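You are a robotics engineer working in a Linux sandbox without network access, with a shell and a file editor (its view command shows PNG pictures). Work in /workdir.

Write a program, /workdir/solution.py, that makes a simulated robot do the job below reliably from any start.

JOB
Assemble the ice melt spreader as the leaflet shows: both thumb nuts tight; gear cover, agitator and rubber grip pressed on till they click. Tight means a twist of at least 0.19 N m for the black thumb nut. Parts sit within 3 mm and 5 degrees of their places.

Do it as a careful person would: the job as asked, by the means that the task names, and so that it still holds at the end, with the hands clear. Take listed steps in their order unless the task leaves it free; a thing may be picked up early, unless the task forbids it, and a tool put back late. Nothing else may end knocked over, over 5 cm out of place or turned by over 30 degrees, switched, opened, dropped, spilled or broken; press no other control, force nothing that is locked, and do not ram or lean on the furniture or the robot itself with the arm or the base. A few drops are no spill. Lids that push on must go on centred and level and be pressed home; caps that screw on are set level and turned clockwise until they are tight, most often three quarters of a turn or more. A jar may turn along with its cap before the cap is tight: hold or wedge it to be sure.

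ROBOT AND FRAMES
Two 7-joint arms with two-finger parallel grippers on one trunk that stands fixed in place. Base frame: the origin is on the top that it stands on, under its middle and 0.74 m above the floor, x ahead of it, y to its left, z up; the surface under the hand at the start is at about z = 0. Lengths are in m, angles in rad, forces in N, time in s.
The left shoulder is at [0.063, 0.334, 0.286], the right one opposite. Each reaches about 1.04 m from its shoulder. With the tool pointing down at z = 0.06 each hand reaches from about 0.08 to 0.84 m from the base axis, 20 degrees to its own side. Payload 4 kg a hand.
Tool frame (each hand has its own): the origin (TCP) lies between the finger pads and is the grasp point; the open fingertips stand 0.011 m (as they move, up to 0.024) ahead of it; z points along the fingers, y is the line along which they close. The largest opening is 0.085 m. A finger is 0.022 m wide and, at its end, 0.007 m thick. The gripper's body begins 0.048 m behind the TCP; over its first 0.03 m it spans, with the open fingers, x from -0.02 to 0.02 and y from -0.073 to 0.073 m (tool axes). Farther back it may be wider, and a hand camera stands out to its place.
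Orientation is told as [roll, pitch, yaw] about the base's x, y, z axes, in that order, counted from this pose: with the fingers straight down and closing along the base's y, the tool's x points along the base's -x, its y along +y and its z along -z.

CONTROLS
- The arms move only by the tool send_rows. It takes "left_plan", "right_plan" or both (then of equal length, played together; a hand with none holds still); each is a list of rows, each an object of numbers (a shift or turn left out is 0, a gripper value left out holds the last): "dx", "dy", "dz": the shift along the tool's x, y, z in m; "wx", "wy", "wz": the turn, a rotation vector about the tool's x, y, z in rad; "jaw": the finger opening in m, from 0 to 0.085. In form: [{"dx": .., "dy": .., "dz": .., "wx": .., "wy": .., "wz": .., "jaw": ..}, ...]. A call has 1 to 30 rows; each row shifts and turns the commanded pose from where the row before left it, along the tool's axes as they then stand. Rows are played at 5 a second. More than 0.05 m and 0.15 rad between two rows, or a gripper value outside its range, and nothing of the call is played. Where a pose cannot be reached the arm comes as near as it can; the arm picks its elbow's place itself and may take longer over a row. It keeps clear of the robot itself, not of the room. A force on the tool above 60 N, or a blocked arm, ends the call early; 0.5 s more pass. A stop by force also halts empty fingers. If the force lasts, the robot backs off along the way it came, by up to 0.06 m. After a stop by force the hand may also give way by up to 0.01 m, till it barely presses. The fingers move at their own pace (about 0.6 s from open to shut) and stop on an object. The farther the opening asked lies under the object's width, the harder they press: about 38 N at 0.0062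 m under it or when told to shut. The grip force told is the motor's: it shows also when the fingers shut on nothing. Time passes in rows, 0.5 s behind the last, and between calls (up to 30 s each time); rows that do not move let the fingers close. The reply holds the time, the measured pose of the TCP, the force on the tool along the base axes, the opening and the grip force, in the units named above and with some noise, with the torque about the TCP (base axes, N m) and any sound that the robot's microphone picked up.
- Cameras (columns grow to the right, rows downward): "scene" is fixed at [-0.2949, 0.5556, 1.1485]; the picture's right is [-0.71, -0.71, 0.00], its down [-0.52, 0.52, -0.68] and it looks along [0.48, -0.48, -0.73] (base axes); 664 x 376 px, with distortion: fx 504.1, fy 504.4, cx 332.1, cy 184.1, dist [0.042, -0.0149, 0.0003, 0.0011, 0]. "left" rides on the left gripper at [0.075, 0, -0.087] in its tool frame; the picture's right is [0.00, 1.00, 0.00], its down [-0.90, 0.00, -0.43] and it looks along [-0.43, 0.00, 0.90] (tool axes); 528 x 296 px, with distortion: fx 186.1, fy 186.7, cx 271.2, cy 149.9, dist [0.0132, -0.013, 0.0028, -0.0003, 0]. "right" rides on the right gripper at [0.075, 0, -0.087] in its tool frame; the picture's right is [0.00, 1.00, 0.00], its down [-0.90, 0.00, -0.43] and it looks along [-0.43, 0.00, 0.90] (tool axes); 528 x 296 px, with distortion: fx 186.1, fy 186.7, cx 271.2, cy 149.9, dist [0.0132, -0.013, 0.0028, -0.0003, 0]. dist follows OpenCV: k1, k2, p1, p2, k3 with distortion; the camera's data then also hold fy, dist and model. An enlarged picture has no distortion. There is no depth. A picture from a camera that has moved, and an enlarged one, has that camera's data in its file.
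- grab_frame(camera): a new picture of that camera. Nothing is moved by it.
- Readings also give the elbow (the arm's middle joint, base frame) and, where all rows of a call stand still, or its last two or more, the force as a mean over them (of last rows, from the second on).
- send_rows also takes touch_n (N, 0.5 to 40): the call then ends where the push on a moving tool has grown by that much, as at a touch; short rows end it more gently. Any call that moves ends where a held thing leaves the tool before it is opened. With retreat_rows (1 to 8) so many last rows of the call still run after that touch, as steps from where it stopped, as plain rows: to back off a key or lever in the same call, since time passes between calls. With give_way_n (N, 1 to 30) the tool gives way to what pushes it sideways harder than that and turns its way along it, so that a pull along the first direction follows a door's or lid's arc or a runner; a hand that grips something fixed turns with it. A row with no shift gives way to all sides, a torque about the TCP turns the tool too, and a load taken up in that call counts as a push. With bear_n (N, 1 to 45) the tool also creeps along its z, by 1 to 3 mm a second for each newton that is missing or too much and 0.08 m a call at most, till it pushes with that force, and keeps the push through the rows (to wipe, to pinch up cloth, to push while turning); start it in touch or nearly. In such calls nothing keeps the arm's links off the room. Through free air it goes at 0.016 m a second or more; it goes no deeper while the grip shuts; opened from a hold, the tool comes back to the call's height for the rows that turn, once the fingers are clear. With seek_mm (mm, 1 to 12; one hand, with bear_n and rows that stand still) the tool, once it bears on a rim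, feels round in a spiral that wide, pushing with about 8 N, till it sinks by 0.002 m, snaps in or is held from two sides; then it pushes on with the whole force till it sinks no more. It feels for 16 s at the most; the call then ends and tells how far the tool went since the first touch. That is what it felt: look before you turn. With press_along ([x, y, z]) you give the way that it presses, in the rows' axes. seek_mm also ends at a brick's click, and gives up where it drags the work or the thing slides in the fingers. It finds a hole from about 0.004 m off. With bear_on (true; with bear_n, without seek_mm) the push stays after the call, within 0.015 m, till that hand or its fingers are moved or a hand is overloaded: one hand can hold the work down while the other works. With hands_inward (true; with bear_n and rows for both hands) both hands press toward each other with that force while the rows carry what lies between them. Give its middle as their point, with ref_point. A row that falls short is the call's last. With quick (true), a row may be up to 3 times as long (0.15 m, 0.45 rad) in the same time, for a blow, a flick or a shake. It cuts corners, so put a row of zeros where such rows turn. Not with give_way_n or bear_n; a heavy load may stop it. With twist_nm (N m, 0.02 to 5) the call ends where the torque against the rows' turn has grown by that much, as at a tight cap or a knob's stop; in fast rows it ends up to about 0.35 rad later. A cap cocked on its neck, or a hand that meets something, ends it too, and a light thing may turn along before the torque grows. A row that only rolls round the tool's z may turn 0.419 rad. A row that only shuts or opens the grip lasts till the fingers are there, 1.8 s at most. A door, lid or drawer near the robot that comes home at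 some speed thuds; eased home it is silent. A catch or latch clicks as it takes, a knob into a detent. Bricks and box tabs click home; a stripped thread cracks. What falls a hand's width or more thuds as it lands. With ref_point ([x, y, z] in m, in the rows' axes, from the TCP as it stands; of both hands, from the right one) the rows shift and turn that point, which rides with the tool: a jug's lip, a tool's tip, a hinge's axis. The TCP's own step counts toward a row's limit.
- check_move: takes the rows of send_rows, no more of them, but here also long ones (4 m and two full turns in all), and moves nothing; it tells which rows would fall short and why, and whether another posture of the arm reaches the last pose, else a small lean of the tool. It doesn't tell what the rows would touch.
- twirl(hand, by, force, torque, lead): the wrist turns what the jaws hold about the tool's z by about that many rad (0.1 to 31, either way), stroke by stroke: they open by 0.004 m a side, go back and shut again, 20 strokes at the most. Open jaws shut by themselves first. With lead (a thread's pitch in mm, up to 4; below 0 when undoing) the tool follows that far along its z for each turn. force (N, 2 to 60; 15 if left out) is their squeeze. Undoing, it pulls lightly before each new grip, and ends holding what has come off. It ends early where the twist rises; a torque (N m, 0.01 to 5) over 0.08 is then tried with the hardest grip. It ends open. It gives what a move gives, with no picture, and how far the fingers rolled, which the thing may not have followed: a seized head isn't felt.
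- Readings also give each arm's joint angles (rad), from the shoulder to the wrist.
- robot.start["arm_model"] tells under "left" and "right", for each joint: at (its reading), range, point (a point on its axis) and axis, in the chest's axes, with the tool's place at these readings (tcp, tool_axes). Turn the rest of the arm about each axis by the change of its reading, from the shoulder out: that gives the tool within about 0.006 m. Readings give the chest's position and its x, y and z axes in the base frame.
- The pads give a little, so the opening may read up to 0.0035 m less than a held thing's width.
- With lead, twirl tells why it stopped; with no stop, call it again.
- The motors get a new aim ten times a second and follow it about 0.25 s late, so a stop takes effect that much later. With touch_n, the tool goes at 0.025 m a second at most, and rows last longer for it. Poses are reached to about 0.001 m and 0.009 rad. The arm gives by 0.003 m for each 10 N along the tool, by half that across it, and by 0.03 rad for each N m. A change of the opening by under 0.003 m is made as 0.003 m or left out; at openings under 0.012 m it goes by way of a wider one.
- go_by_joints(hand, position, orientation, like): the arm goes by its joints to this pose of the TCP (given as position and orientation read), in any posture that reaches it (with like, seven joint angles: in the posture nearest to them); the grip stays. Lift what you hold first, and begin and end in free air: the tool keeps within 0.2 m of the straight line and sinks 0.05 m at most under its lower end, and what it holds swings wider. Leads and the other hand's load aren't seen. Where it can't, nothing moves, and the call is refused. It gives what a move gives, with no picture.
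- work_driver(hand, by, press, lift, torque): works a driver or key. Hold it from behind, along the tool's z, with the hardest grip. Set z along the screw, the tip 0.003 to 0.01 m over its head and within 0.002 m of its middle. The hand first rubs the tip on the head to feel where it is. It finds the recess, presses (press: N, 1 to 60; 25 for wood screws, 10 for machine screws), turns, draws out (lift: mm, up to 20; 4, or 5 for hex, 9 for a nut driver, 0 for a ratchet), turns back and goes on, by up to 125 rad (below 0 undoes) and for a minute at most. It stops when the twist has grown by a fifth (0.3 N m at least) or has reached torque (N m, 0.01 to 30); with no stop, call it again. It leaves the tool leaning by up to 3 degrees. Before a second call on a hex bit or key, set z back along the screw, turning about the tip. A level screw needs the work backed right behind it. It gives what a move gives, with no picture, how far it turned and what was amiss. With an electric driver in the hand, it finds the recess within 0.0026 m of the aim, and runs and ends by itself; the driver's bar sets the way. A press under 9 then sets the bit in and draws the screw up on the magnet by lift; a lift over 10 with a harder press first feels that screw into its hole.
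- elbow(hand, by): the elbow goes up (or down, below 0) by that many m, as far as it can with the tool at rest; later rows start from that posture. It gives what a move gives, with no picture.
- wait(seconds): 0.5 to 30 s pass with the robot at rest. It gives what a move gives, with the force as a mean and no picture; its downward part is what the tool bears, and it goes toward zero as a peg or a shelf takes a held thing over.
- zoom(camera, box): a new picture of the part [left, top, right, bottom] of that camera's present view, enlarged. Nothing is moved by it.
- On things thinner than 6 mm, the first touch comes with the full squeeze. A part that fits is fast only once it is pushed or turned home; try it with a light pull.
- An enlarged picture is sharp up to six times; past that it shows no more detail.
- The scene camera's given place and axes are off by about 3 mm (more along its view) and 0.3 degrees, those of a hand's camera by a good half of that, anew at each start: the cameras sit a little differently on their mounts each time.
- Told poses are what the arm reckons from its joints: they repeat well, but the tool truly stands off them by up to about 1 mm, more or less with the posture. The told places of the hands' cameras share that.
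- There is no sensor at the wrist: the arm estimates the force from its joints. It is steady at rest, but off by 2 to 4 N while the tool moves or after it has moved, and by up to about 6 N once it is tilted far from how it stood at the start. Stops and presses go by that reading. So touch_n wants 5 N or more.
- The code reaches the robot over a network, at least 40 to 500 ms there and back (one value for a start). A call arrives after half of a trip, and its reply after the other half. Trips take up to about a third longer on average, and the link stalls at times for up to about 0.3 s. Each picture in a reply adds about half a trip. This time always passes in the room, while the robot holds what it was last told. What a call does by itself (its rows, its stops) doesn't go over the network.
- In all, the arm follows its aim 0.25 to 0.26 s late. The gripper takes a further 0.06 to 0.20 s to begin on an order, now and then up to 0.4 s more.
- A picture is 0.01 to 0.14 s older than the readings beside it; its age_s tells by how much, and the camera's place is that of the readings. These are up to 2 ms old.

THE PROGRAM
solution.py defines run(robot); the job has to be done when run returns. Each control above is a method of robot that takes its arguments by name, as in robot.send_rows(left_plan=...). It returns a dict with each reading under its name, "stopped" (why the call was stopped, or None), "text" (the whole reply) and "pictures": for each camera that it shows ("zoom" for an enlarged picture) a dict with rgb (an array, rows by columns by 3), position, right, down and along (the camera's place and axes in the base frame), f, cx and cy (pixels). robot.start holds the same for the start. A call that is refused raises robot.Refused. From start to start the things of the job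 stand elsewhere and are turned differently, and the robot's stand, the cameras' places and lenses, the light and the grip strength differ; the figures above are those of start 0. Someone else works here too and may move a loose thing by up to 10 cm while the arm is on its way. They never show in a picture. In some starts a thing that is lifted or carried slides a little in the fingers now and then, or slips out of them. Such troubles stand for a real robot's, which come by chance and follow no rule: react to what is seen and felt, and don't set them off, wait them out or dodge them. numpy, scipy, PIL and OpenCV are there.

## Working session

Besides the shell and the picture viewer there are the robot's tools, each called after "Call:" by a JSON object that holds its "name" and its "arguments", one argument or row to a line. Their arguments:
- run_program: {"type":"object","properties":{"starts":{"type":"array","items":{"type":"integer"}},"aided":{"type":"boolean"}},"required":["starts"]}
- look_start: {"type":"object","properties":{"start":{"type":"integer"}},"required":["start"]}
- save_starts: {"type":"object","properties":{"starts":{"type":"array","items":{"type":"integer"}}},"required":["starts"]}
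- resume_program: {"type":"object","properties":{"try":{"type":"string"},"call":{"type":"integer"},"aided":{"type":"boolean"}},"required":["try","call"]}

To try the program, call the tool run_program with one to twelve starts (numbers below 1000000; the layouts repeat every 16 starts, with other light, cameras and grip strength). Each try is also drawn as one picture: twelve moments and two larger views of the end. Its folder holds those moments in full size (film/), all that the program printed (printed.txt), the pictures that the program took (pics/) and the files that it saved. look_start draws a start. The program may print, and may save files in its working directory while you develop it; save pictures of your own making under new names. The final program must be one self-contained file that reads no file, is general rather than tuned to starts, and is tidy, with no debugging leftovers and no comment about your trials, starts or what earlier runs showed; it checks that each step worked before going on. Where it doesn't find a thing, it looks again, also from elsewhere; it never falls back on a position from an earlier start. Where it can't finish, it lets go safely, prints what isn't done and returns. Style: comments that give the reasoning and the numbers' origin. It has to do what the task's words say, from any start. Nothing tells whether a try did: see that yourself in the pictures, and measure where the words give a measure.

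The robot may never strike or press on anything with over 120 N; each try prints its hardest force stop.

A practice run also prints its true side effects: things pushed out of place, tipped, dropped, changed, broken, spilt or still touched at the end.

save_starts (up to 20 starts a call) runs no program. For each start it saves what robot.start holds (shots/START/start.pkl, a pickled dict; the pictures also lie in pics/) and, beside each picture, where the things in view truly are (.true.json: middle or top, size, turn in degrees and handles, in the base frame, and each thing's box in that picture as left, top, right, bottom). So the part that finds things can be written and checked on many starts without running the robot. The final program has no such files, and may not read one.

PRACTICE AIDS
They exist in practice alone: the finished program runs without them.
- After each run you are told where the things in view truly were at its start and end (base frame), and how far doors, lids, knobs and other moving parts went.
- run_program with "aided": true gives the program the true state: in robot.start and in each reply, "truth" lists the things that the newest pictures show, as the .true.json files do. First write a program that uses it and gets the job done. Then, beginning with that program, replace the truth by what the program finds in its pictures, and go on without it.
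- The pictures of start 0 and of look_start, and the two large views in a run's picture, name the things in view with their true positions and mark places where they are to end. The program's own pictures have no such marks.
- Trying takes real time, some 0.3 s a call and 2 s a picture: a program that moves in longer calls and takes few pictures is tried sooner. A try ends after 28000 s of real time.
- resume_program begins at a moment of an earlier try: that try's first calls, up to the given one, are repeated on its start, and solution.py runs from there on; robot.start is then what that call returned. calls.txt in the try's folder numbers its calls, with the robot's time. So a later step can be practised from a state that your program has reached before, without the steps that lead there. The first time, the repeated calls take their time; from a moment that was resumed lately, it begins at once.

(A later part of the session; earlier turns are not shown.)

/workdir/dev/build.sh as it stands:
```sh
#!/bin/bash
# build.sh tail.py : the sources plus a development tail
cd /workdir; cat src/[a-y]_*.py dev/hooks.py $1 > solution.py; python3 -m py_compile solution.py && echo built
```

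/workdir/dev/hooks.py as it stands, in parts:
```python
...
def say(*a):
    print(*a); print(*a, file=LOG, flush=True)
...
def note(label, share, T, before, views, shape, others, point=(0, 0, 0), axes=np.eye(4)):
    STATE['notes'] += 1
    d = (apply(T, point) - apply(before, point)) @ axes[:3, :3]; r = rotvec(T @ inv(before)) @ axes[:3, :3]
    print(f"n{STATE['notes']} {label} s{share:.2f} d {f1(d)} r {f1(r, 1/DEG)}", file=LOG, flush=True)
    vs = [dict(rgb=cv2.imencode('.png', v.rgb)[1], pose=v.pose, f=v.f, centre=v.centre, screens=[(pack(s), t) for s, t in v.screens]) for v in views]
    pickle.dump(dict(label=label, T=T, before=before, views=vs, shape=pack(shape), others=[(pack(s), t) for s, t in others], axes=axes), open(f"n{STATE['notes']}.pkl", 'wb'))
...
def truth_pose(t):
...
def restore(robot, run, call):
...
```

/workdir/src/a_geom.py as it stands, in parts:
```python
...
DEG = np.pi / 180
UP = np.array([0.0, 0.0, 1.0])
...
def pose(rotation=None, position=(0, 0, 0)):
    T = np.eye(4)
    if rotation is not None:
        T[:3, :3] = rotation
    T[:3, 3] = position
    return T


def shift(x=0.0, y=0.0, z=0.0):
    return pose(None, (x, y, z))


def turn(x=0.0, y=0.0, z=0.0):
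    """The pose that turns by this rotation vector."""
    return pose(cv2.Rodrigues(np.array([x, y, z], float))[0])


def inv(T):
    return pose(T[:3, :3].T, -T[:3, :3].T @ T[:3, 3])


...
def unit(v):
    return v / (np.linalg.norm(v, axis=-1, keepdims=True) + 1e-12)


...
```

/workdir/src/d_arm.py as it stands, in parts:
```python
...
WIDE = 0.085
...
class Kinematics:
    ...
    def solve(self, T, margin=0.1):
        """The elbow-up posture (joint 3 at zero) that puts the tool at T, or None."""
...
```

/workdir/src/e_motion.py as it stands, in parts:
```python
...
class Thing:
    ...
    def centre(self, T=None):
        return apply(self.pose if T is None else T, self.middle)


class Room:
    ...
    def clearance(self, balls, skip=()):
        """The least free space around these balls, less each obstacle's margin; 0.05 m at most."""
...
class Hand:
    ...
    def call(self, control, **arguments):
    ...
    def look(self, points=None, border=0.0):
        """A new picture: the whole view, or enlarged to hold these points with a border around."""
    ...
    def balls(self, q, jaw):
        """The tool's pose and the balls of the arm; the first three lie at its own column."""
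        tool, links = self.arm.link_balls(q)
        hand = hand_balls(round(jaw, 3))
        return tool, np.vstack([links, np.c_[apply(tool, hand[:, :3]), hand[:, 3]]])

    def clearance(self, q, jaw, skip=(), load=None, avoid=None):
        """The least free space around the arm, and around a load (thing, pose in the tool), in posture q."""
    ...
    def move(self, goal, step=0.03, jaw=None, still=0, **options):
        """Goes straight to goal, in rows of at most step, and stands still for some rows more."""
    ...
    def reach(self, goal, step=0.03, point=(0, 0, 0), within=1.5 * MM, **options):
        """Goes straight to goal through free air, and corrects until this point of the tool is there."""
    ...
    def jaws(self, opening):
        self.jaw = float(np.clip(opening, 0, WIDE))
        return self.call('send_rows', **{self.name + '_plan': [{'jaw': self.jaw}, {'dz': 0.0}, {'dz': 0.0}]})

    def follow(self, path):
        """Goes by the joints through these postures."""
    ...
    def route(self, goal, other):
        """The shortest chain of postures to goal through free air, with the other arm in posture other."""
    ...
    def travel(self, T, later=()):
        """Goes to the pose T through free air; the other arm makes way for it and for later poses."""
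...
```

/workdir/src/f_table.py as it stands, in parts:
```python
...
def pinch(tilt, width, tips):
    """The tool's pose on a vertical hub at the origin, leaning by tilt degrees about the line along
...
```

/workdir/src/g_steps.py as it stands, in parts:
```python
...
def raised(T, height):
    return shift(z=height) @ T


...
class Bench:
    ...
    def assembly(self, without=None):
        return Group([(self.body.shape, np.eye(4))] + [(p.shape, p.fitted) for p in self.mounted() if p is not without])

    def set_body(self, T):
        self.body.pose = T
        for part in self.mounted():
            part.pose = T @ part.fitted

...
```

```bash
cd /workdir && grep -n "twirl\b" runs/020_start34/log.txt | cut -c1-400; grep -n "grip s\|nut s\|check\|gripped" runs/020_start34/log.txt | cut -c1-100 | tr '\n' ';'; echo; sed -n 18,42p runs/020_start57/log.txt | cut -c1-130; grep -n "spindle s" runs/020_start57/log.txt
```

```text
247:  [241] t525 l twirl {'by': 25, 'force': 15, 'torque': 0.25, 'lead': 1.25} p 423.0 -169.7 145.6 F -0 2 -0 Tz -0.12 w 38.4  {'fingers rolled': 16.93, 'strokes': 6}
284:  [276] t652 l twirl {'by': 25, 'force': 15, 'torque': 0.25, 'lead': 1.25} p 292.5 -147.5 142.4 F -2 2 -1 Tz -0.01 w 38.0  {'fingers rolled': 17.104, 'strokes': 6}
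13:n6 gripped s0.94 d -0.0 -0.5 -0.0 r 0.3 -0.0 0.0;33:n11 check s0.93 d -0.3 -0.3 0.8 r 0.0 -0.0 0.0;47:n15 gripped s0.91 d 0.0 -0.0 0.1 r 0.1 -0.1 0.0;72:n20 check s0.90 d 0.0 -0.2 1.0 r 0.0 0.6 -0.0;84:n24 gripped s0.78 d -0.1 -0.1 -0.0 r -0.1 -0.2 -0.0;138:n35 check s0.91 d -0.1 0.1 -0.1 r 0.0 -0.0 -0.3;150:n39 gripped s0.93 d -0.1 -0.1 -0.0 r 0.0 -0.3 -0.3;176:n46 check s0.98 d -0.1 0.0 -0.1 r 0.1 0.5 -0.1;189:n50 gripped s0.90 d -0.0 0.3 -0.0 r 0.3 -0.1 -0.1;215:n57 check s0.98 d -0.2 0.0 -0.2 r 0.3 0.3 0.2;222:n58 black thumb nut s0.82 d -0.9 -0.1 0.1 r 0.0 0.0 -0.0;224:n59 black thumb nut s0.84 d -0.3 0.1 -0.4 r 0.1 -0.0 -0.0;226:n60 black thumb nut s0.84 d -0.1 0.0 -0.2 r 0.0 -0.1 -0.1;229:n61 gripped s0.81 d -0.2 0.1 0.0 r 0.0 -0.0 -0.0;256:n66 check s0.89 d -0.3 -0.2 3.1 r 0.1 2.0 -0.1;260:n67 black thumb nut s0.85 d 0.6 0.3 -0.3 r -0.1 -0.1 0.0;262:n68 black thumb nut s0.81 d 0.2 0.0 -0.6 r -0.1 -0.1 -0.0;264:n69 black thumb nut s0.88 d -0.1 0.1 0.2 r -0.1 -0.1 0.0;267:n70 gripped s0.89 d -0.3 0.0 -0.0 r 0.1 0.1 0.0;293:n75 check s0.84 d 0.7 0.0 2.3 r 0.7 1.0 0.0;305:n79 gripped s1.00 d 0.4 0.1 -0.0 r -0.1 -0.0 -1.6;328:n86 check s0.99 d 0.7 -0.4 -0.9 r -0.9 -0.6 -3.1;340:n90 gripped s0.89 d -0.2 0.1 -0.0 r 0.1 -0.7 -0.0;370:n97 check s0.97 d -0.2 0.1 -0.4 r -1.7 0.1 -0.3;374:n98 rubber grip s0.82 d 3.1 0.2 1.5 r 0.0 -0.2 -0.3;376:n99 rubber grip s0.78 d 0.5 0.2 0.3 r 0.0 -0.1 -0.1;378:n100 rubber grip s0.67 d 0.9 0.4 -0.2 r 0.1 -0.4 -0.1;384:n101 rubber grip s0.82 d 2.8 0.2 1.5 r 0.0 -0.1 -0.3;386:n102 rubber grip s0.78 d 0.9 0.3 0.5 r 0.0 -0.2 -0.0;388:n103 rubber grip s0.65 d 1.0 0.4 -0.5 r 0.1 -0.4 -0.1;401:n107 gripped s0.97 d -0.1 0.0 -0.0 r 0.1 -0.0 -0.0;
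n7 hold s0.83 d 0.1 0.1 -0.7 r -0.1 0.1 -0.0
n8 body s0.88 d 0.5 -0.3 0.1 r -0.0 -0.2 0.2
  [24] t39 l send_rows  p 383.7 -66.9 173.2 F 5 1 16 Tz -0.12 w 7.9  
  [25] t40 l send_rows  p 381.6 -66.6 167.8 F 6 2 20 Tz -0.15 w 7.9  
  [26] t42 l send_rows  p 379.4 -66.5 164.4 F 7 1 22 Tz -0.17 w 7.9  
  [27] t43 l send_rows  p 378.8 -66.9 163.7 F 8 1 23 Tz -0.17 w 7.6  
n9 body s0.88 d 0.0 0.2 -0.3 r 0.0 -0.1 0.1
  [30] t46 l send_rows  p 380.1 -67.1 157.2 F 8 2 27 Tz 0.05 w 7.9  
  [31] t47 l send_rows  p 379.5 -67.0 154.2 F 6 3 26 Tz -0.12 w 7.9  
  [32] t49 l send_rows  p 379.0 -66.8 154.3 F 8 3 27 Tz -0.15 w 7.9  
  [33] t50 l send_rows  p 378.7 -67.0 154.3 F 9 1 29 Tz -0.03 w 7.9  
  over 10 h 13.7 off -0.0 -0.8 rot -0.1 0.1 0.1
  [34] t52 l send_rows {'touch_n': 6} p 375.7 -66.8 150.2 F 2 -1 2 Tz -0.10 w 7.6 stopped in row 5 (left hand): TOUCH 
  touch h 9.6 off -4.1 -0.3 rot -0.1 0.6 0.0
n10 body s0.86 d -0.4 0.2 -0.1 r 0.0 0.0 -0.1
n11 hold s0.66 d -1.0 -0.0 0.1 r 0.0 -0.6 0.0
  seen h 8.9 off -5.0 -0.6 rot -0.1 1.3 0.0
  [39] t55 l send_rows  p 377.9 -66.6 153.1 F 1 -1 -1 Tz -0.01 w 7.6  
  [40] t57 l send_rows  p 378.0 -65.6 154.0 F 0 -0 -1 Tz -0.09 w 7.6  
  [41] t58 l send_rows  p 376.8 -66.5 153.7 F 0 1 1 Tz -0.12 w 7.6  
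  [42] t60 l send_rows  p 377.7 -65.4 153.4 F 1 -1 0 Tz -0.07 w 7.6  
  over 10 h 12.1 off 0.0 0.5 rot -0.1 -0.0 -0.1
  [43] t62 l send_rows {'touch_n': 6} p 378.1 -65.8 146.4 F 0 -3 0 Tz -0.09 w 7.6  
  free h 5.1 off 0.4 0.1 rot -0.1 -0.0 -0.1
  [44] t64 l send_rows {'touch_n': 6} p 377.9 -66.3 134.9 F 2 0 3 Tz -0.03 w 7.6  
6:n3 gear spindle s0.93 d 0.2 -0.8 0.2 r 0.0 -0.0 0.0
8:n4 gear spindle s0.95 d 0.1 0.1 0.1 r 0.0 -0.0 -0.0
10:n5 gear spindle s0.94 d 0.0 0.1 -0.1 r -0.0 0.0 0.0
104:n29 spindle s0.38 d 0.5 5.2 -0.2 r -2.7 0.2 -0.0
108:n31 spindle s0.64 d 0.3 -2.5 -0.0 r 1.3 0.1 -0.0
```

```bash
cd /workdir && sed -n 10,19p runs/020_start57/log.txt | cut -c1-130; python3 dev/show.py 57 3 1.1 6 7 8 9:2 9:3 11:0 29
```

```text
n5 gear spindle s0.94 d 0.0 0.1 -0.1 r -0.0 0.0 0.0
  [13] t23 l send_rows  p 464.9 49.2 121.5 F 2 -2 0 Tz -0.12 w 7.9  
width 7.9 of 8.0
n6 gripped s0.98 d 0.0 0.3 0.0 r -0.1 -0.0 0.0
  [16] t26 l send_rows  p 465.4 49.2 141.4 F 1 -0 0 Tz -0.11 w 7.9  
  [17] t27 l send_rows  p 464.6 48.8 212.0 F 1 -1 0 Tz -0.08 w 7.9  
  [18] t31 l go_by_joints  p 361.3 27.1 291.9 F 1 0 -0 Tz -0.09 w 7.6  
  [19] t35 l go_by_joints  p 360.0 -73.4 193.6 F 1 -2 0 Tz -0.05 w 7.6  
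n7 hold s0.83 d 0.1 0.1 -0.7 r -0.1 0.1 -0.0
n8 body s0.88 d 0.5 -0.3 0.1 r -0.0 -0.2 0.2
```

View /tmp/a.png

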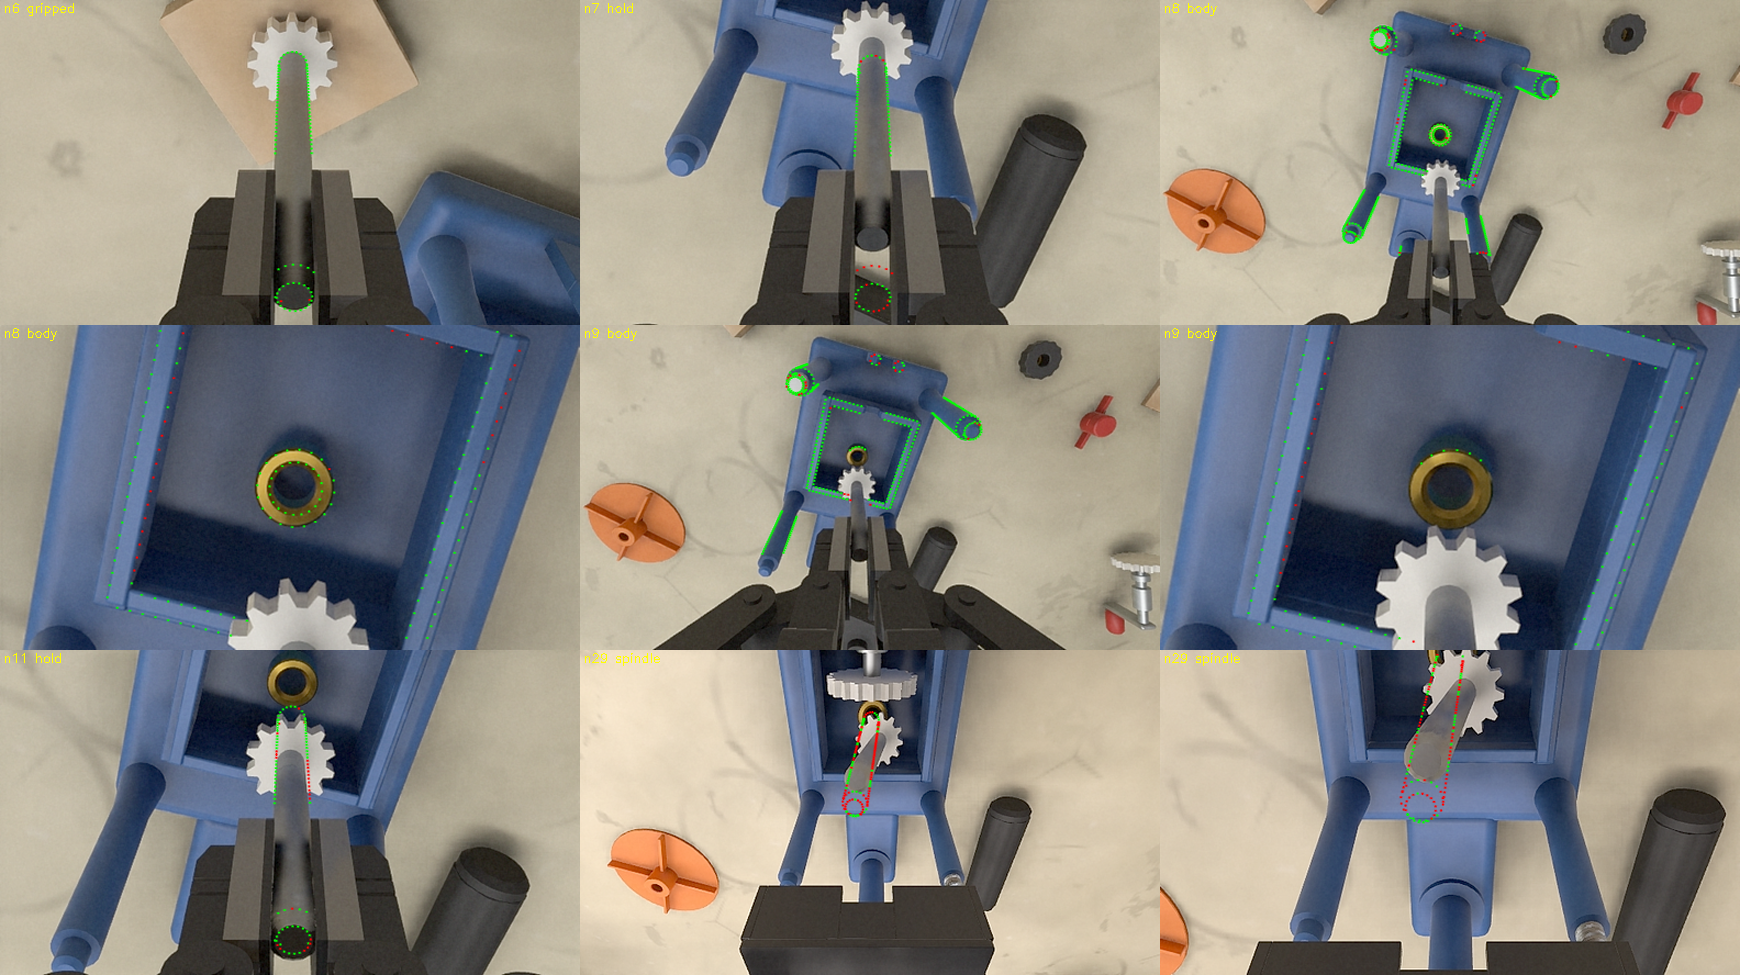

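```bash
cd /workdir && tail -22 runs/020_start34/log.txt | cut -c1-120; python3 dev/show.py 34 3 1.1 66:1 75:1 97:0 98:0 99:1 100:1 108:0 110:2 112:0
```

```text
  [393] t878 r go_by_joints  p 399.7 -186.7 297.3 F 0 -1 1 Tz -0.01 w 2.5  
  [394] t880 r go_by_joints  p 400.4 -186.9 246.7 F -2 0 1 Tz 0.07 w 2.5  
n108 hold s0.98 d 0.1 0.5 0.4 r -0.4 0.1 0.0
n109 body s0.68 d 0.2 -0.4 3.8 r -0.2 0.1 -0.1
  [399] t886 r send_rows  p 410.3 -127.9 243.3 F -3 -2 0 Tz 0.09 w 2.5  
n110 body s0.52 d -0.1 0.8 4.6 r 0.1 0.0 -0.8
  [402] t892 r send_rows  p 409.0 -128.8 217.0 F -3 -1 1 Tz -0.03 w 2.5  
  [403] t894 r send_rows  p 411.3 -128.2 221.2 F -2 -1 -1 Tz -0.11 w 2.5  
  [404] t896 r send_rows  p 411.3 -128.2 221.2 F -2 -0 -1 Tz -0.11 w 2.5  
  [405] t898 r send_rows  p 412.6 -127.8 222.1 F -2 -1 2 Tz -0.13 w 2.5  
  over 13 h 15.2 off -0.4 -0.4 rot -0.0 -0.2 -0.1
  [406] t901 r send_rows {'touch_n': 6} p 411.6 -127.6 215.9 F -1 -2 1 Tz -0.06 w 2.5  
  free h 9.2 off 0.4 0.4 rot 0.1 -0.2 -0.1
  [407] t904 r send_rows {'touch_n': 6} p 412.0 -127.3 203.1 F -2 -1 3 Tz 0.04 w 2.5  
seat h -3.6 off 0.4 -0.1 rot 0.1 -0.2 -0.1
  [408] t906 r send_rows  p 412.2 -127.3 201.7 F -3 -1 2 Tz -0.09 w 10.1  
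  [409] t907 r send_rows  p 412.3 -127.9 210.9 F -3 -0 -0 Tz -0.35 w 10.1  
  [410] t909 r send_rows  p 412.2 -127.6 257.9 F -3 -0 1 Tz -0.20 w 10.1  
  [411] t911 r send_rows  p 412.2 -127.6 257.9 F -3 -0 1 Tz -0.22 w 85.1  
n111 body s0.34 d -0.0 0.6 8.7 r 0.2 -0.1 0.7
TROUBLE the spreader body is not where it was
  [415] t917 r send_rows  p 413.0 -127.4 352.9 F -2 -1 1 Tz -0.26 w 85.1  Traceback (most recent call last):
  File "/workdir/dev/show.py", line 35, in <module>
    n,_,i=a.partition(':'); N=load_note(d,n)
                              ~~~~~~~~~^^^^^
  File "/workdir/dev/show.py", line 8, in load_note
    N=pickle.load(open(f'{d}/n{n}.pkl','rb')); V=[]
                  ~~~~^^^^^^^^^^^^^^^^^^^^^^
FileNotFoundError: [Errno 2] No such file or directory: '/workdir/runs/020_start34/n112.pkl'
```

View /tmp/a.png

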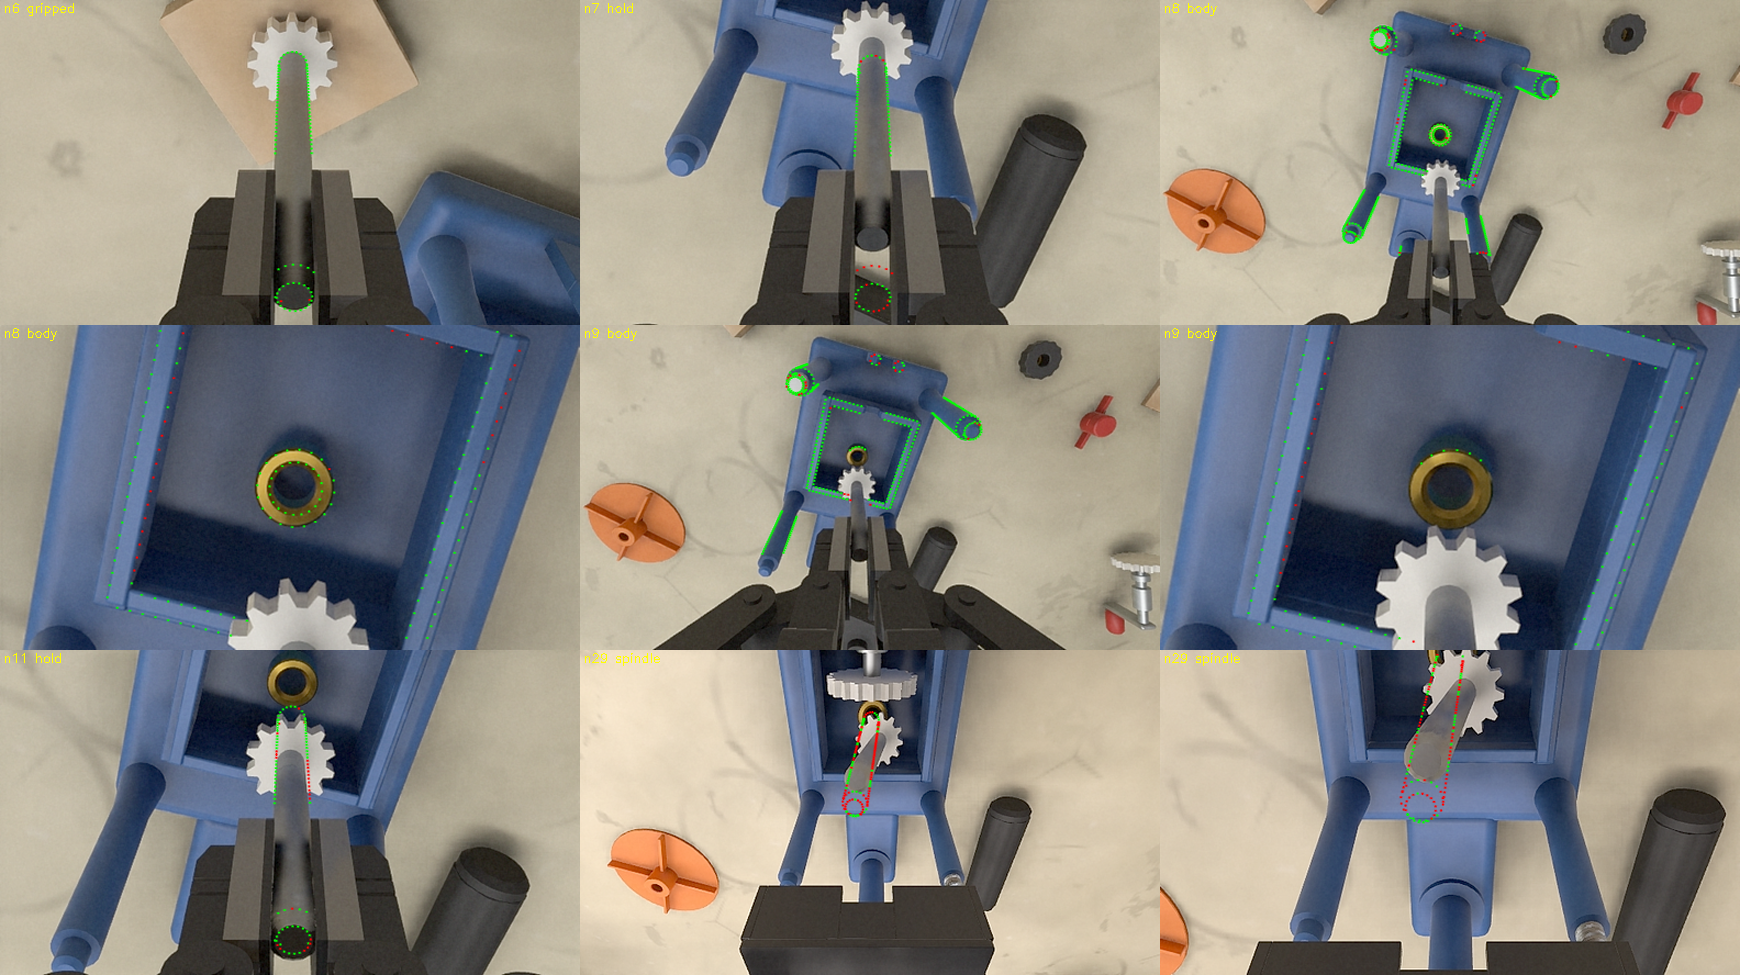

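```bash
cd /workdir && rm /tmp/a.png; python3 dev/show.py 34 3 1.1 66:1 75:1 97:0 98:0 99:1 100:1 108:0 109:0 111:0
```

```text
(no output)
```

View /tmp/a.png

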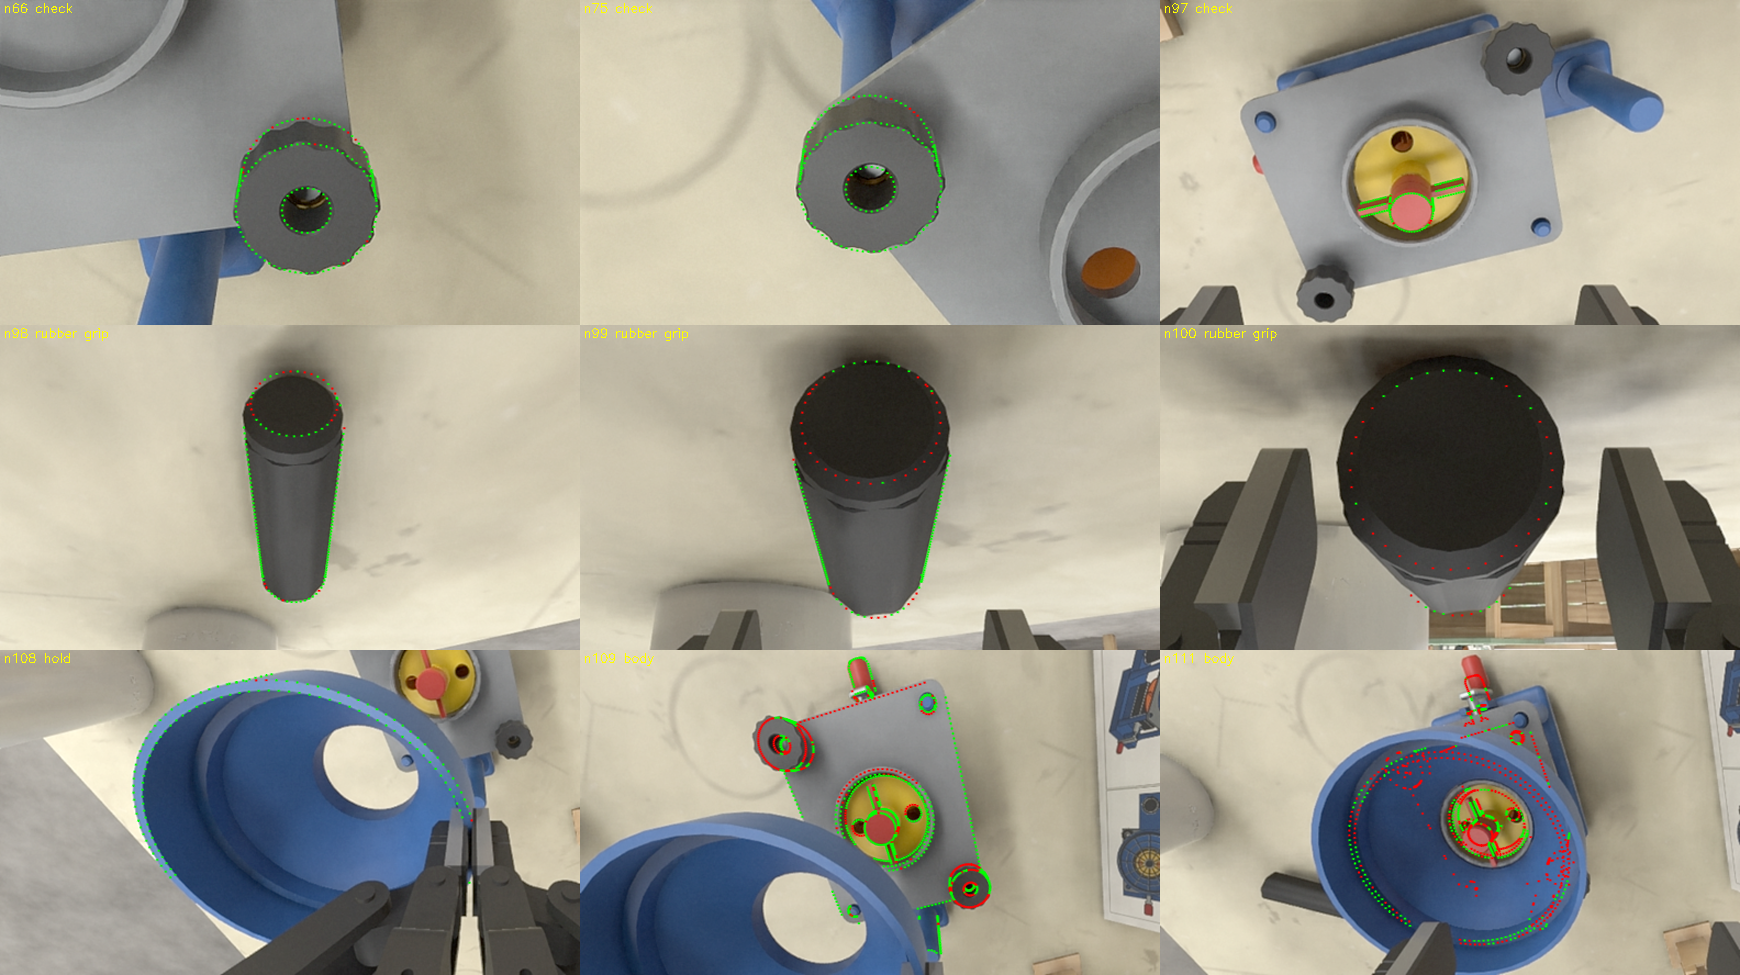

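```bash
cd /workdir && sed -n 238,243p runs/020_start34/calls.txt | cut -c1-150; cat >> dev/hooks.py <<'EOF'
def aim_camera(hand, point, azimuth, elevation, distance, roll=0.0):
    """tool pose whose camera looks at point"""
    d = -np.array([np.cos(azimuth) * np.cos(elevation), np.sin(azimuth) * np.cos(elevation), np.sin(elevation)])
    out = []
    for up in (1, -1):
        x = unit(np.cross(d, UP)) * up; y = np.cross(d, x)
        C = pose(np.c_[x, y, d], np.array(point) - d * distance) @ turn(x=roll)
        out.append(C @ inv(hand.mount))
    return out
def side_views(b, hand, point, azimuths, elevation, distance, border, shape, T, label='side'):
    views = []
    for a in azimuths:
        for G in [G for r in (0, 0.3, -0.3) for G in aim_camera(hand, point, a * DEG, elevation * DEG, distance, r)]:
            q = hand.arm.solve(G, 0.15)
            if q is None or hand.clearance(q, hand.width) < 0.015: continue
            try: hand.travel(G)
            except Trouble as e: continue
            views.append(hand.look(point, border)); break
    note(label, 0, T, T, views, shape, ())
    say(label, len(views), 'views')
def brief(r):
    return {k: v for k, v in r.items() if not k.startswith(('left_', 'right_', 'chest')) and k not in ('text', 'pictures', 'truth')}
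EOF
cat > /tmp/t.py <<'EOF'
def run(robot):
    b = restore(robot, '020_start34', 240); h, o = b.hands; nut = h.held
    r = h.call('twirl', hand='left', by=25, force=15, torque=0.25, lead=1.25); h.aim = h.tool
    print('\n'.join(l for l in r['text'].split('\n') if not l.startswith(('left_', 'right_', 'chest'))), brief(r))
    print([t for t in robot.grab_frame(camera='left')['truth'] if 'nut' in t['name'] and t['centre'][2] > .05])
    # own twist, pressing down
    h.move(h.aim @ turn(z=-0.8)); h.jaws(0.015)
    for k in range(3):
        rows = [{'wz': 0.04}] * 12
        r = h.call('send_rows', left_plan=rows, twist_nm=0.3, bear_n=20)
        print(brief(r), r['left_torque'], r['left_orientation'], r['left_position'], r['left_ft_force'])
        r = h.call('wait', seconds=1.0); print('  rest', r['left_torque'], r['left_orientation'], r['left_ft_force'])
        print([(t['name'][:9], t['centre'], t['yaw']) for t in robot.grab_frame(camera='left')['truth'] if t['name'][:5] in ('black', 'sprea') and .05 < t['centre'][2] < .13])
    h.held = None; h.jaws(0.04); h.aim = h.tool; h.move(raised(h.aim, 0.03)); h.aim = h.tool; h.move(raised(h.aim, 0.05)); h.jaws(WIDE)
    nut.fitted = nut.seat; b.set_body(b.body.pose)
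    side_views(b, h, nut.centre(), (0, 45, 90, 135, 180, 270, 315), 12, 0.2, 0.03, b.assembly(), b.body.pose)
EOF
dev/build.sh /tmp/t.py
```

```text
238 456.0 s send_rows
239 459.2 s send_rows
240 461.0 s send_rows
241 525.3 s twirl
242 527.0 s send_rows
243 528.6 s send_rows
built
```

Call:
{"name": "resume_program", "arguments": {
  "try": "020_start34",
  "call": 240,
  "aided": true
}}

```text
start 34: the program ran to its end; ended at 582 s after 29 calls; force stops 0; side effects: none; picture: runs/021_start34/film.png
truly, at the start (base frame, m): spreader body middle [0.373, -0.178, 0.061], turned 136.0 degrees; gear spindle middle [0.338, 0.029, 0.064], turned -47.0 degrees; gear crank middle [0.445, -0.347, 0.025], turned 31.0 degrees; spinner disc middle [0.071, 0.172, 0.011], turned -86.0 degrees; hopper deck middle [0.218, 0.238, 0.009], turned 158.0 degrees; flow disc middle [0.075, -0.097, 0.01], turned -39.0 degrees; hopper middle [0.688, -0.429, 0.04], turned 83.0 degrees; lump sieve middle [0.49, -0.629, 0.012], turned 161.0 degrees; gear cover middle [0.217, -0.021, 0.018], turned 88.0 degrees; black thumb nut middle [0.099, -0.188, 0.008], turned 57.0 degrees; black thumb nut middle [0.142, -0.063, 0.008], turned 25.0 degrees; agitator middle [0.369, -0.409, 0.009], turned -137.0 degrees; rubber grip middle [0.219, -0.361, 0.015], turned 10.0 degrees; spreader leaflet middle [0.526, 0.064, 0.133], turned -47.0 degrees; spindle holder middle [0.338, 0.029, 0.008], turned -47.0 degrees; crank rest middle [0.606, -0.238, 0.027], turned -45.0 degrees
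truly, at the end (base frame, m): spreader body middle [0.377, -0.178, 0.061], turned 133.0 degrees; gear spindle middle [0.359, -0.159, 0.084], turned 118.0 degrees; gear crank middle [0.319, -0.115, 0.038], turned 133.0 degrees; spinner disc middle [0.36, -0.159, 0.097], turned 43.0 degrees; hopper deck middle [0.36, -0.159, 0.119], turned -47.0 degrees; flow disc middle [0.075, -0.097, 0.01], turned -39.0 degrees; hopper middle [0.688, -0.429, 0.04], turned 83.0 degrees; lump sieve middle [0.49, -0.629, 0.012], turned 161.0 degrees; gear cover middle [0.355, -0.154, 0.068], turned 133.0 degrees; black thumb nut middle [0.424, -0.17, 0.125], turned 124.0 degrees; black thumb nut middle [0.142, -0.063, 0.008], turned 25.0 degrees; agitator middle [0.369, -0.409, 0.009], turned -137.0 degrees; rubber grip middle [0.219, -0.361, 0.015], turned 10.0 degrees; spindle holder middle [0.337, 0.029, 0.008], turned -47.0 degrees; spreader leaflet middle [0.526, 0.064, 0.133], turned -47.0 degrees; crank rest middle [0.606, -0.238, 0.027], turned -45.0 degrees
t: 526.6
fingers rolled: 16.93
strokes: 6 {'stopped': None, 't': 526.6, 'fingers rolled': 16.93, 'strokes': 6}
[{'name': 'black thumb nut', 'centre': [0.423, -0.169, 0.126], 'size': [0.026, 0.026, 0.015], 'yaw': -160.0, 'tilt': 0, 'foot_top_z': [0.118, 0.133]}]
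{'stopped': None, 't': 534.9, "left joints allow a turn about the tool's z of": [0.698, -6.283]} [0.05, 0.05, -0.06] [0.0, -0.008, -0.637] [0.424, -0.17, 0.1442] [-1.4, 8.6, 20.2]
  rest [0.05, 0.05, -0.05] [0.0, -0.008, -0.637] [-1.3, 8.5, 20.2]
[('spreader ', [0.377, -0.178, 0.061], 133.0), ('black thu', [0.424, -0.17, 0.125], 172.0)]
{'stopped': None, 't': 540.9, "left joints allow a turn about the tool's z of": [0.175, -6.283]} [-0.13, -0.08, -0.01] [0.004, -0.009, -1.119] [0.4242, -0.1707, 0.142] [-2.5, 8.3, 20.0]
  rest [-0.05, -0.09, 0.0] [0.004, -0.009, -1.119] [-1.9, 8.1, 19.5]
[('spreader ', [0.377, -0.178, 0.061], 133.0), ('black thu', [0.424, -0.17, 0.125], 145.0)]
{'stopped': None, 't': 546.6, 'left hand out of reach, approached as far as the arm can': 'row 10 (row 10: joint 7 at its end (1 is at the shoulder); short by 0.0 m and 0.017 rad)', "left joints allow a turn about the tool's z of": [0.0, -6.109]} [-0.2, -0.01, -0.06] [0.007, -0.011, -1.499] [0.4238, -0.1704, 0.1396] [1.2, 3.6, 15.7]
  rest [-0.2, -0.05, -0.05] [0.007, -0.011, -1.499] [1.0, 3.5, 16.1]
[('spreader ', [0.377, -0.178, 0.061], 133.0), ('black thu', [0.424, -0.17, 0.125], 124.0)]
side 2 views
```

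```bash
cd /workdir && cat > /tmp/t.py <<'EOF'
def tr(robot):
    print([(t['name'][:9], t['centre'], t['yaw']) for t in robot.grab_frame(camera='left')['truth'] if t['name'][:5] in ('black', 'sprea') and .05 < t['centre'][2] < .13])
def run(robot):
    b = restore(robot, '020_start34', 240); h, o = b.hands; nut = h.held
    for k in range(4):
        r = h.call('twirl', hand='left', by=25, force=15, torque=0.25, lead=1.25); h.aim = h.tool
        print(brief(r), r['left_torque'], r['left_orientation'], r['left_position'], r['left_ft_force']); tr(robot)
        if len(brief(r)) > 4 or r['stopped']: break
EOF
dev/build.sh /tmp/t.py
```

```text
built
```

Call:
{"name": "resume_program", "arguments": {
  "try": "020_start34",
  "call": 240,
  "aided": true
}}

```text
start 34: the program ran to its end; ended at 641 s after 7 calls; force stops 0; side effects: none; picture: runs/022_start34/film.png
truly, at the start (base frame, m): spreader body middle [0.373, -0.178, 0.061], turned 136.0 degrees; gear spindle middle [0.338, 0.029, 0.064], turned -47.0 degrees; gear crank middle [0.445, -0.347, 0.025], turned 31.0 degrees; spinner disc middle [0.071, 0.172, 0.011], turned -86.0 degrees; hopper deck middle [0.218, 0.238, 0.009], turned 158.0 degrees; flow disc middle [0.075, -0.097, 0.01], turned -39.0 degrees; hopper middle [0.688, -0.429, 0.04], turned 83.0 degrees; lump sieve middle [0.49, -0.629, 0.012], turned 161.0 degrees; gear cover middle [0.217, -0.021, 0.018], turned 88.0 degrees; black thumb nut middle [0.099, -0.188, 0.008], turned 57.0 degrees; black thumb nut middle [0.142, -0.063, 0.008], turned 25.0 degrees; agitator middle [0.369, -0.409, 0.009], turned -137.0 degrees; rubber grip middle [0.219, -0.361, 0.015], turned 10.0 degrees; spreader leaflet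 middle [0.526, 0.064, 0.133], turned -47.0 degrees; spindle holder middle [0.338, 0.029, 0.008], turned -47.0 degrees; crank rest middle [0.606, -0.238, 0.027], turned -45.0 degrees
truly, at the end (base frame, m): spreader body middle [0.376, -0.178, 0.061], turned 133.0 degrees; gear spindle middle [0.358, -0.159, 0.084], turned 118.0 degrees; gear crank middle [0.318, -0.115, 0.038], turned 133.0 degrees; spinner disc middle [0.358, -0.159, 0.097], turned 43.0 degrees; hopper deck middle [0.359, -0.159, 0.119], turned -47.0 degrees; flow disc middle [0.075, -0.097, 0.01], turned -39.0 degrees; hopper middle [0.688, -0.429, 0.04], turned 83.0 degrees; lump sieve middle [0.49, -0.629, 0.012], turned 161.0 degrees; gear cover middle [0.353, -0.154, 0.068], turned 132.0 degrees; black thumb nut middle [0.423, -0.17, 0.121], turned 70.0 degrees; black thumb nut middle [0.142, -0.063, 0.008], turned 25.0 degrees; agitator middle [0.369, -0.409, 0.009], turned -137.0 degrees; rubber grip middle [0.219, -0.361, 0.015], turned 10.0 degrees; crank rest middle [0.606, -0.238, 0.027], turned -45.0 degrees; spreader leaflet middle [0.526, 0.064, 0.133], turned -47.0 degrees; spindle holder middle [0.337, 0.029, 0.008], turned -47.0 degrees
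{'stopped': None, 't': 526.8, 'fingers rolled': 16.93, 'strokes': 6} [-0.3, -0.23, -0.13] [0.0, -0.007, -0.96] [0.4229, -0.1705, 0.1452] [-0.9, 2.1, -0.3]
[('spreader ', [0.376, -0.178, 0.061], 133.0), ('black thu', [0.423, -0.17, 0.126], -160.0)]
{'stopped': None, 't': 600.7, 'fingers rolled': 15.708, 'strokes': 6} [-0.14, 0.05, 0.02] [-0.002, -0.004, -0.965] [0.4229, -0.169, 0.1425] [0.7, 1.2, -0.2]
[('spreader ', [0.376, -0.178, 0.061], 134.0), ('black thu', [0.423, -0.169, 0.122], 20.0)]
{'stopped': 'the twist at the wrist rose to the torque asked for', 't': 640.3, 'fingers rolled': 5.184, 'strokes': 4} [-0.4, -0.2, -0.09] [-0.007, 0.002, 0.95] [0.423, -0.1696, 0.1419] [-0.9, 2.8, -0.2]
[('spreader ', [0.376, -0.178, 0.061], 133.0), ('black thu', [0.423, -0.17, 0.121], 70.0)]
```

```bash
cd /workdir && tail -8 runs/022_start34/calls.txt; cat > /tmp/t.py <<'EOF'
def tr(robot):
    return [(t['name'][:3], t['centre'], t['yaw']) for t in robot.grab_frame(camera='left')['truth'] if t['name'][:5] in ('black', 'sprea') and .05 < t['centre'][2] < .13]
def run(robot):
    b = restore(robot, '020_start34', 240); h, o = b.hands; nut = h.held
    for nm in (0.2, 0.3, 0.4, 0.6):
        h.jaws(0.01)
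        r0 = h.call('wait', seconds=1.0)
        r = h.call('send_rows', left_plan=[{'wz': 0.015}] * 16, twist_nm=nm)
        r1 = h.call('wait', seconds=1.0)
        h.jaws(0.034)
        r2 = h.call('wait', seconds=1.0)
        print(nm, str(r['stopped'])[:60], r.get('heard'), [x['left_torque'][2] for x in (r0, r, r1, r2)], [x['left_orientation'][2] for x in (r0, r1, r2)], tr(robot))
    for nm in (0.3, 0.4):
        r = h.call('twirl', hand='left', by=0.6, force=15, torque=nm, lead=1.25)
        print(brief(r), r['left_torque'], tr(robot))
EOF
dev/build.sh /tmp/t.py
```

```text
240 461.0 s send_rows
241 462.5 s wait
242 526.8 s twirl
243 527.2 s grab_frame
244 600.7 s twirl
245 601.3 s grab_frame
246 640.3 s twirl
247 640.8 s grab_frame
built
```

Call:
{"name": "resume_program", "arguments": {
  "try": "022_start34",
  "call": 247,
  "aided": true
}}

```text
start 34: the program ran to its end; ended at 721 s after 33 calls; force stops 0; side effects: none; picture: runs/023_start34/film.png
truly, at the start (base frame, m): spreader body middle [0.373, -0.178, 0.061], turned 136.0 degrees; gear spindle middle [0.338, 0.029, 0.064], turned -47.0 degrees; gear crank middle [0.445, -0.347, 0.025], turned 31.0 degrees; spinner disc middle [0.071, 0.172, 0.011], turned -86.0 degrees; hopper deck middle [0.218, 0.238, 0.009], turned 158.0 degrees; flow disc middle [0.075, -0.097, 0.01], turned -39.0 degrees; hopper middle [0.688, -0.429, 0.04], turned 83.0 degrees; lump sieve middle [0.49, -0.629, 0.012], turned 161.0 degrees; gear cover middle [0.217, -0.021, 0.018], turned 88.0 degrees; black thumb nut middle [0.099, -0.188, 0.008], turned 57.0 degrees; black thumb nut middle [0.142, -0.063, 0.008], turned 25.0 degrees; agitator middle [0.369, -0.409, 0.009], turned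 -137.0 degrees; rubber grip middle [0.219, -0.361, 0.015], turned 10.0 degrees; spreader leaflet middle [0.526, 0.064, 0.133], turned -47.0 degrees; spindle holder middle [0.338, 0.029, 0.008], turned -47.0 degrees; crank rest middle [0.606, -0.238, 0.027], turned -45.0 degrees
truly, at the end (base frame, m): spreader body middle [0.361, -0.15, 0.061], turned 114.0 degrees; gear spindle middle [0.35, -0.126, 0.084], turned 99.0 degrees; spinner disc middle [0.35, -0.126, 0.097], turned 23.0 degrees; hopper deck middle [0.351, -0.126, 0.119], turned -66.0 degrees; flow disc middle [0.075, -0.097, 0.01], turned -39.0 degrees; hopper middle [0.688, -0.429, 0.04], turned 83.0 degrees; lump sieve middle [0.49, -0.629, 0.012], turned 161.0 degrees; gear cover middle [0.348, -0.12, 0.068], turned 114.0 degrees; black thumb nut middle [0.408, -0.157, 0.121], turned 43.0 degrees; black thumb nut middle [0.142, -0.063, 0.008], turned 25.0 degrees; agitator middle [0.369, -0.409, 0.009], turned -137.0 degrees; rubber grip middle [0.219, -0.361, 0.015], turned 10.0 degrees; crank rest middle [0.606, -0.238, 0.027], turned -45.0 degrees; spreader leaflet middle [0.526, 0.064, 0.133], turned -47.0 degrees; spindle holder middle [0.337, 0.029, 0.008], turned -47.0 degrees
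0.2 stopped in row 2 (left hand): the torque grew by the amount  None [-0.12, -0.21, -0.06, -0.12] [0.951, 0.944, 0.944] [('spr', [0.376, -0.178, 0.061], 133.0), ('bla', [0.423, -0.17, 0.121], 70.0)]
0.3 stopped in row 3 (left hand): the torque grew by the amount  None [-0.06, -0.04, -0.1, -0.07] [0.946, 0.939, 0.939] [('spr', [0.376, -0.178, 0.061], 133.0), ('bla', [0.423, -0.17, 0.121], 69.0)]
0.4 None None [0.0, 0.19, 0.16, -0.13] [0.939, 0.709, 0.7] [('spr', [0.375, -0.176, 0.061], 130.0), ('bla', [0.422, -0.17, 0.121], 60.0)]
0.6 None None [-0.04, 0.2, 0.07, -0.08] [0.703, 0.462, 0.462] [('spr', [0.372, -0.168, 0.061], 119.0), ('bla', [0.419, -0.171, 0.121], 48.0)]
{'stopped': None, 't': 704.6, 'fingers rolled': 0.593, 'strokes': 1} [-0.27, 0.14, -0.12] [('spr', [0.364, -0.163, 0.061], 110.0), ('bla', [0.411, -0.173, 0.121], 39.0)]
{'stopped': 'the grip shut on nothing', 't': 720.7, 'fingers rolled': 0.314, 'strokes': 1} [-0.28, -0.19, 0.03] [('spr', [0.361, -0.15, 0.061], 114.0), ('bla', [0.408, -0.157, 0.121], 43.0)]
```

```bash
cd /workdir && cat > /tmp/t.py <<'EOF'
def tr(robot):
    d = {t['name'][:3]: t for t in robot.grab_frame(camera='left')['truth'] if t['name'] in ('black thumb nut', 'spreader body') and .05 < t['centre'][2] < .13}
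    return d['spr']['yaw'], d['bla']['yaw'] - d['spr']['yaw']
def run(robot):
    b = restore(robot, '020_start34', 240); h, o = b.hands; nut = h.held; h.held = None; nut.pose = None
    t = [t for t in robot.grab_frame(camera='left')['truth'] if t['name'] == 'spreader body'][0]
    b.set_body(truth_pose(t))
    avoid = np.vstack([h.balls(h.arm.solve(h.tool @ turn(z=a), 0), 0.04)[1] for a in (0, .3, .6, .9)])
    opts = []
    for tilt in (45, -45, 60, -60, 75, -75):
        for yaw in np.arange(24) * 15 * DEG:
            G = b.body.pose @ shift(-.104) @ turn(z=yaw) @ pinch(tilt, .0176, 65)
            qs = [o.arm.solve(G @ shift(z=-d), .15) for d in (0, .03, .06)]
            if any(q is None for q in qs): continue
            opts.append((min(o.clearance(q, .04, avoid=avoid) for q in qs), tilt, yaw, G))
    opts.sort(key=lambda e: -e[0]); print([(round(e[0], 4), e[1], round(e[2] / DEG)) for e in opts[:6]])
    G = opts[0][3]
    o.jaws(.04); o.follow(o.route(o.arm.solve(G @ shift(z=-.06)), h.q)); o.reach(G, step=.005); o.jaws(0.005); print('held', o.width)
    h.jaws(0.01)
    for k in range(22):
        r = h.call('send_rows', left_plan=[{'wz': 0.02}] * 2 + [{'dz': 0.0}] * 4)
        print(k, r.get('heard', ''), r['stopped'] or '', r['left_torque'][2], r['left_orientation'][2], r['left_ft_force'][:2], r['left_width'], tr(robot))
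        if r.get('heard'): break
    r1 = h.call('wait', seconds=1.0); h.jaws(0.034); r2 = h.call('wait', seconds=1.0); print(r1['left_torque'], r2['left_torque'], tr(robot))
EOF
dev/build.sh /tmp/t.py
```

```text
built
```

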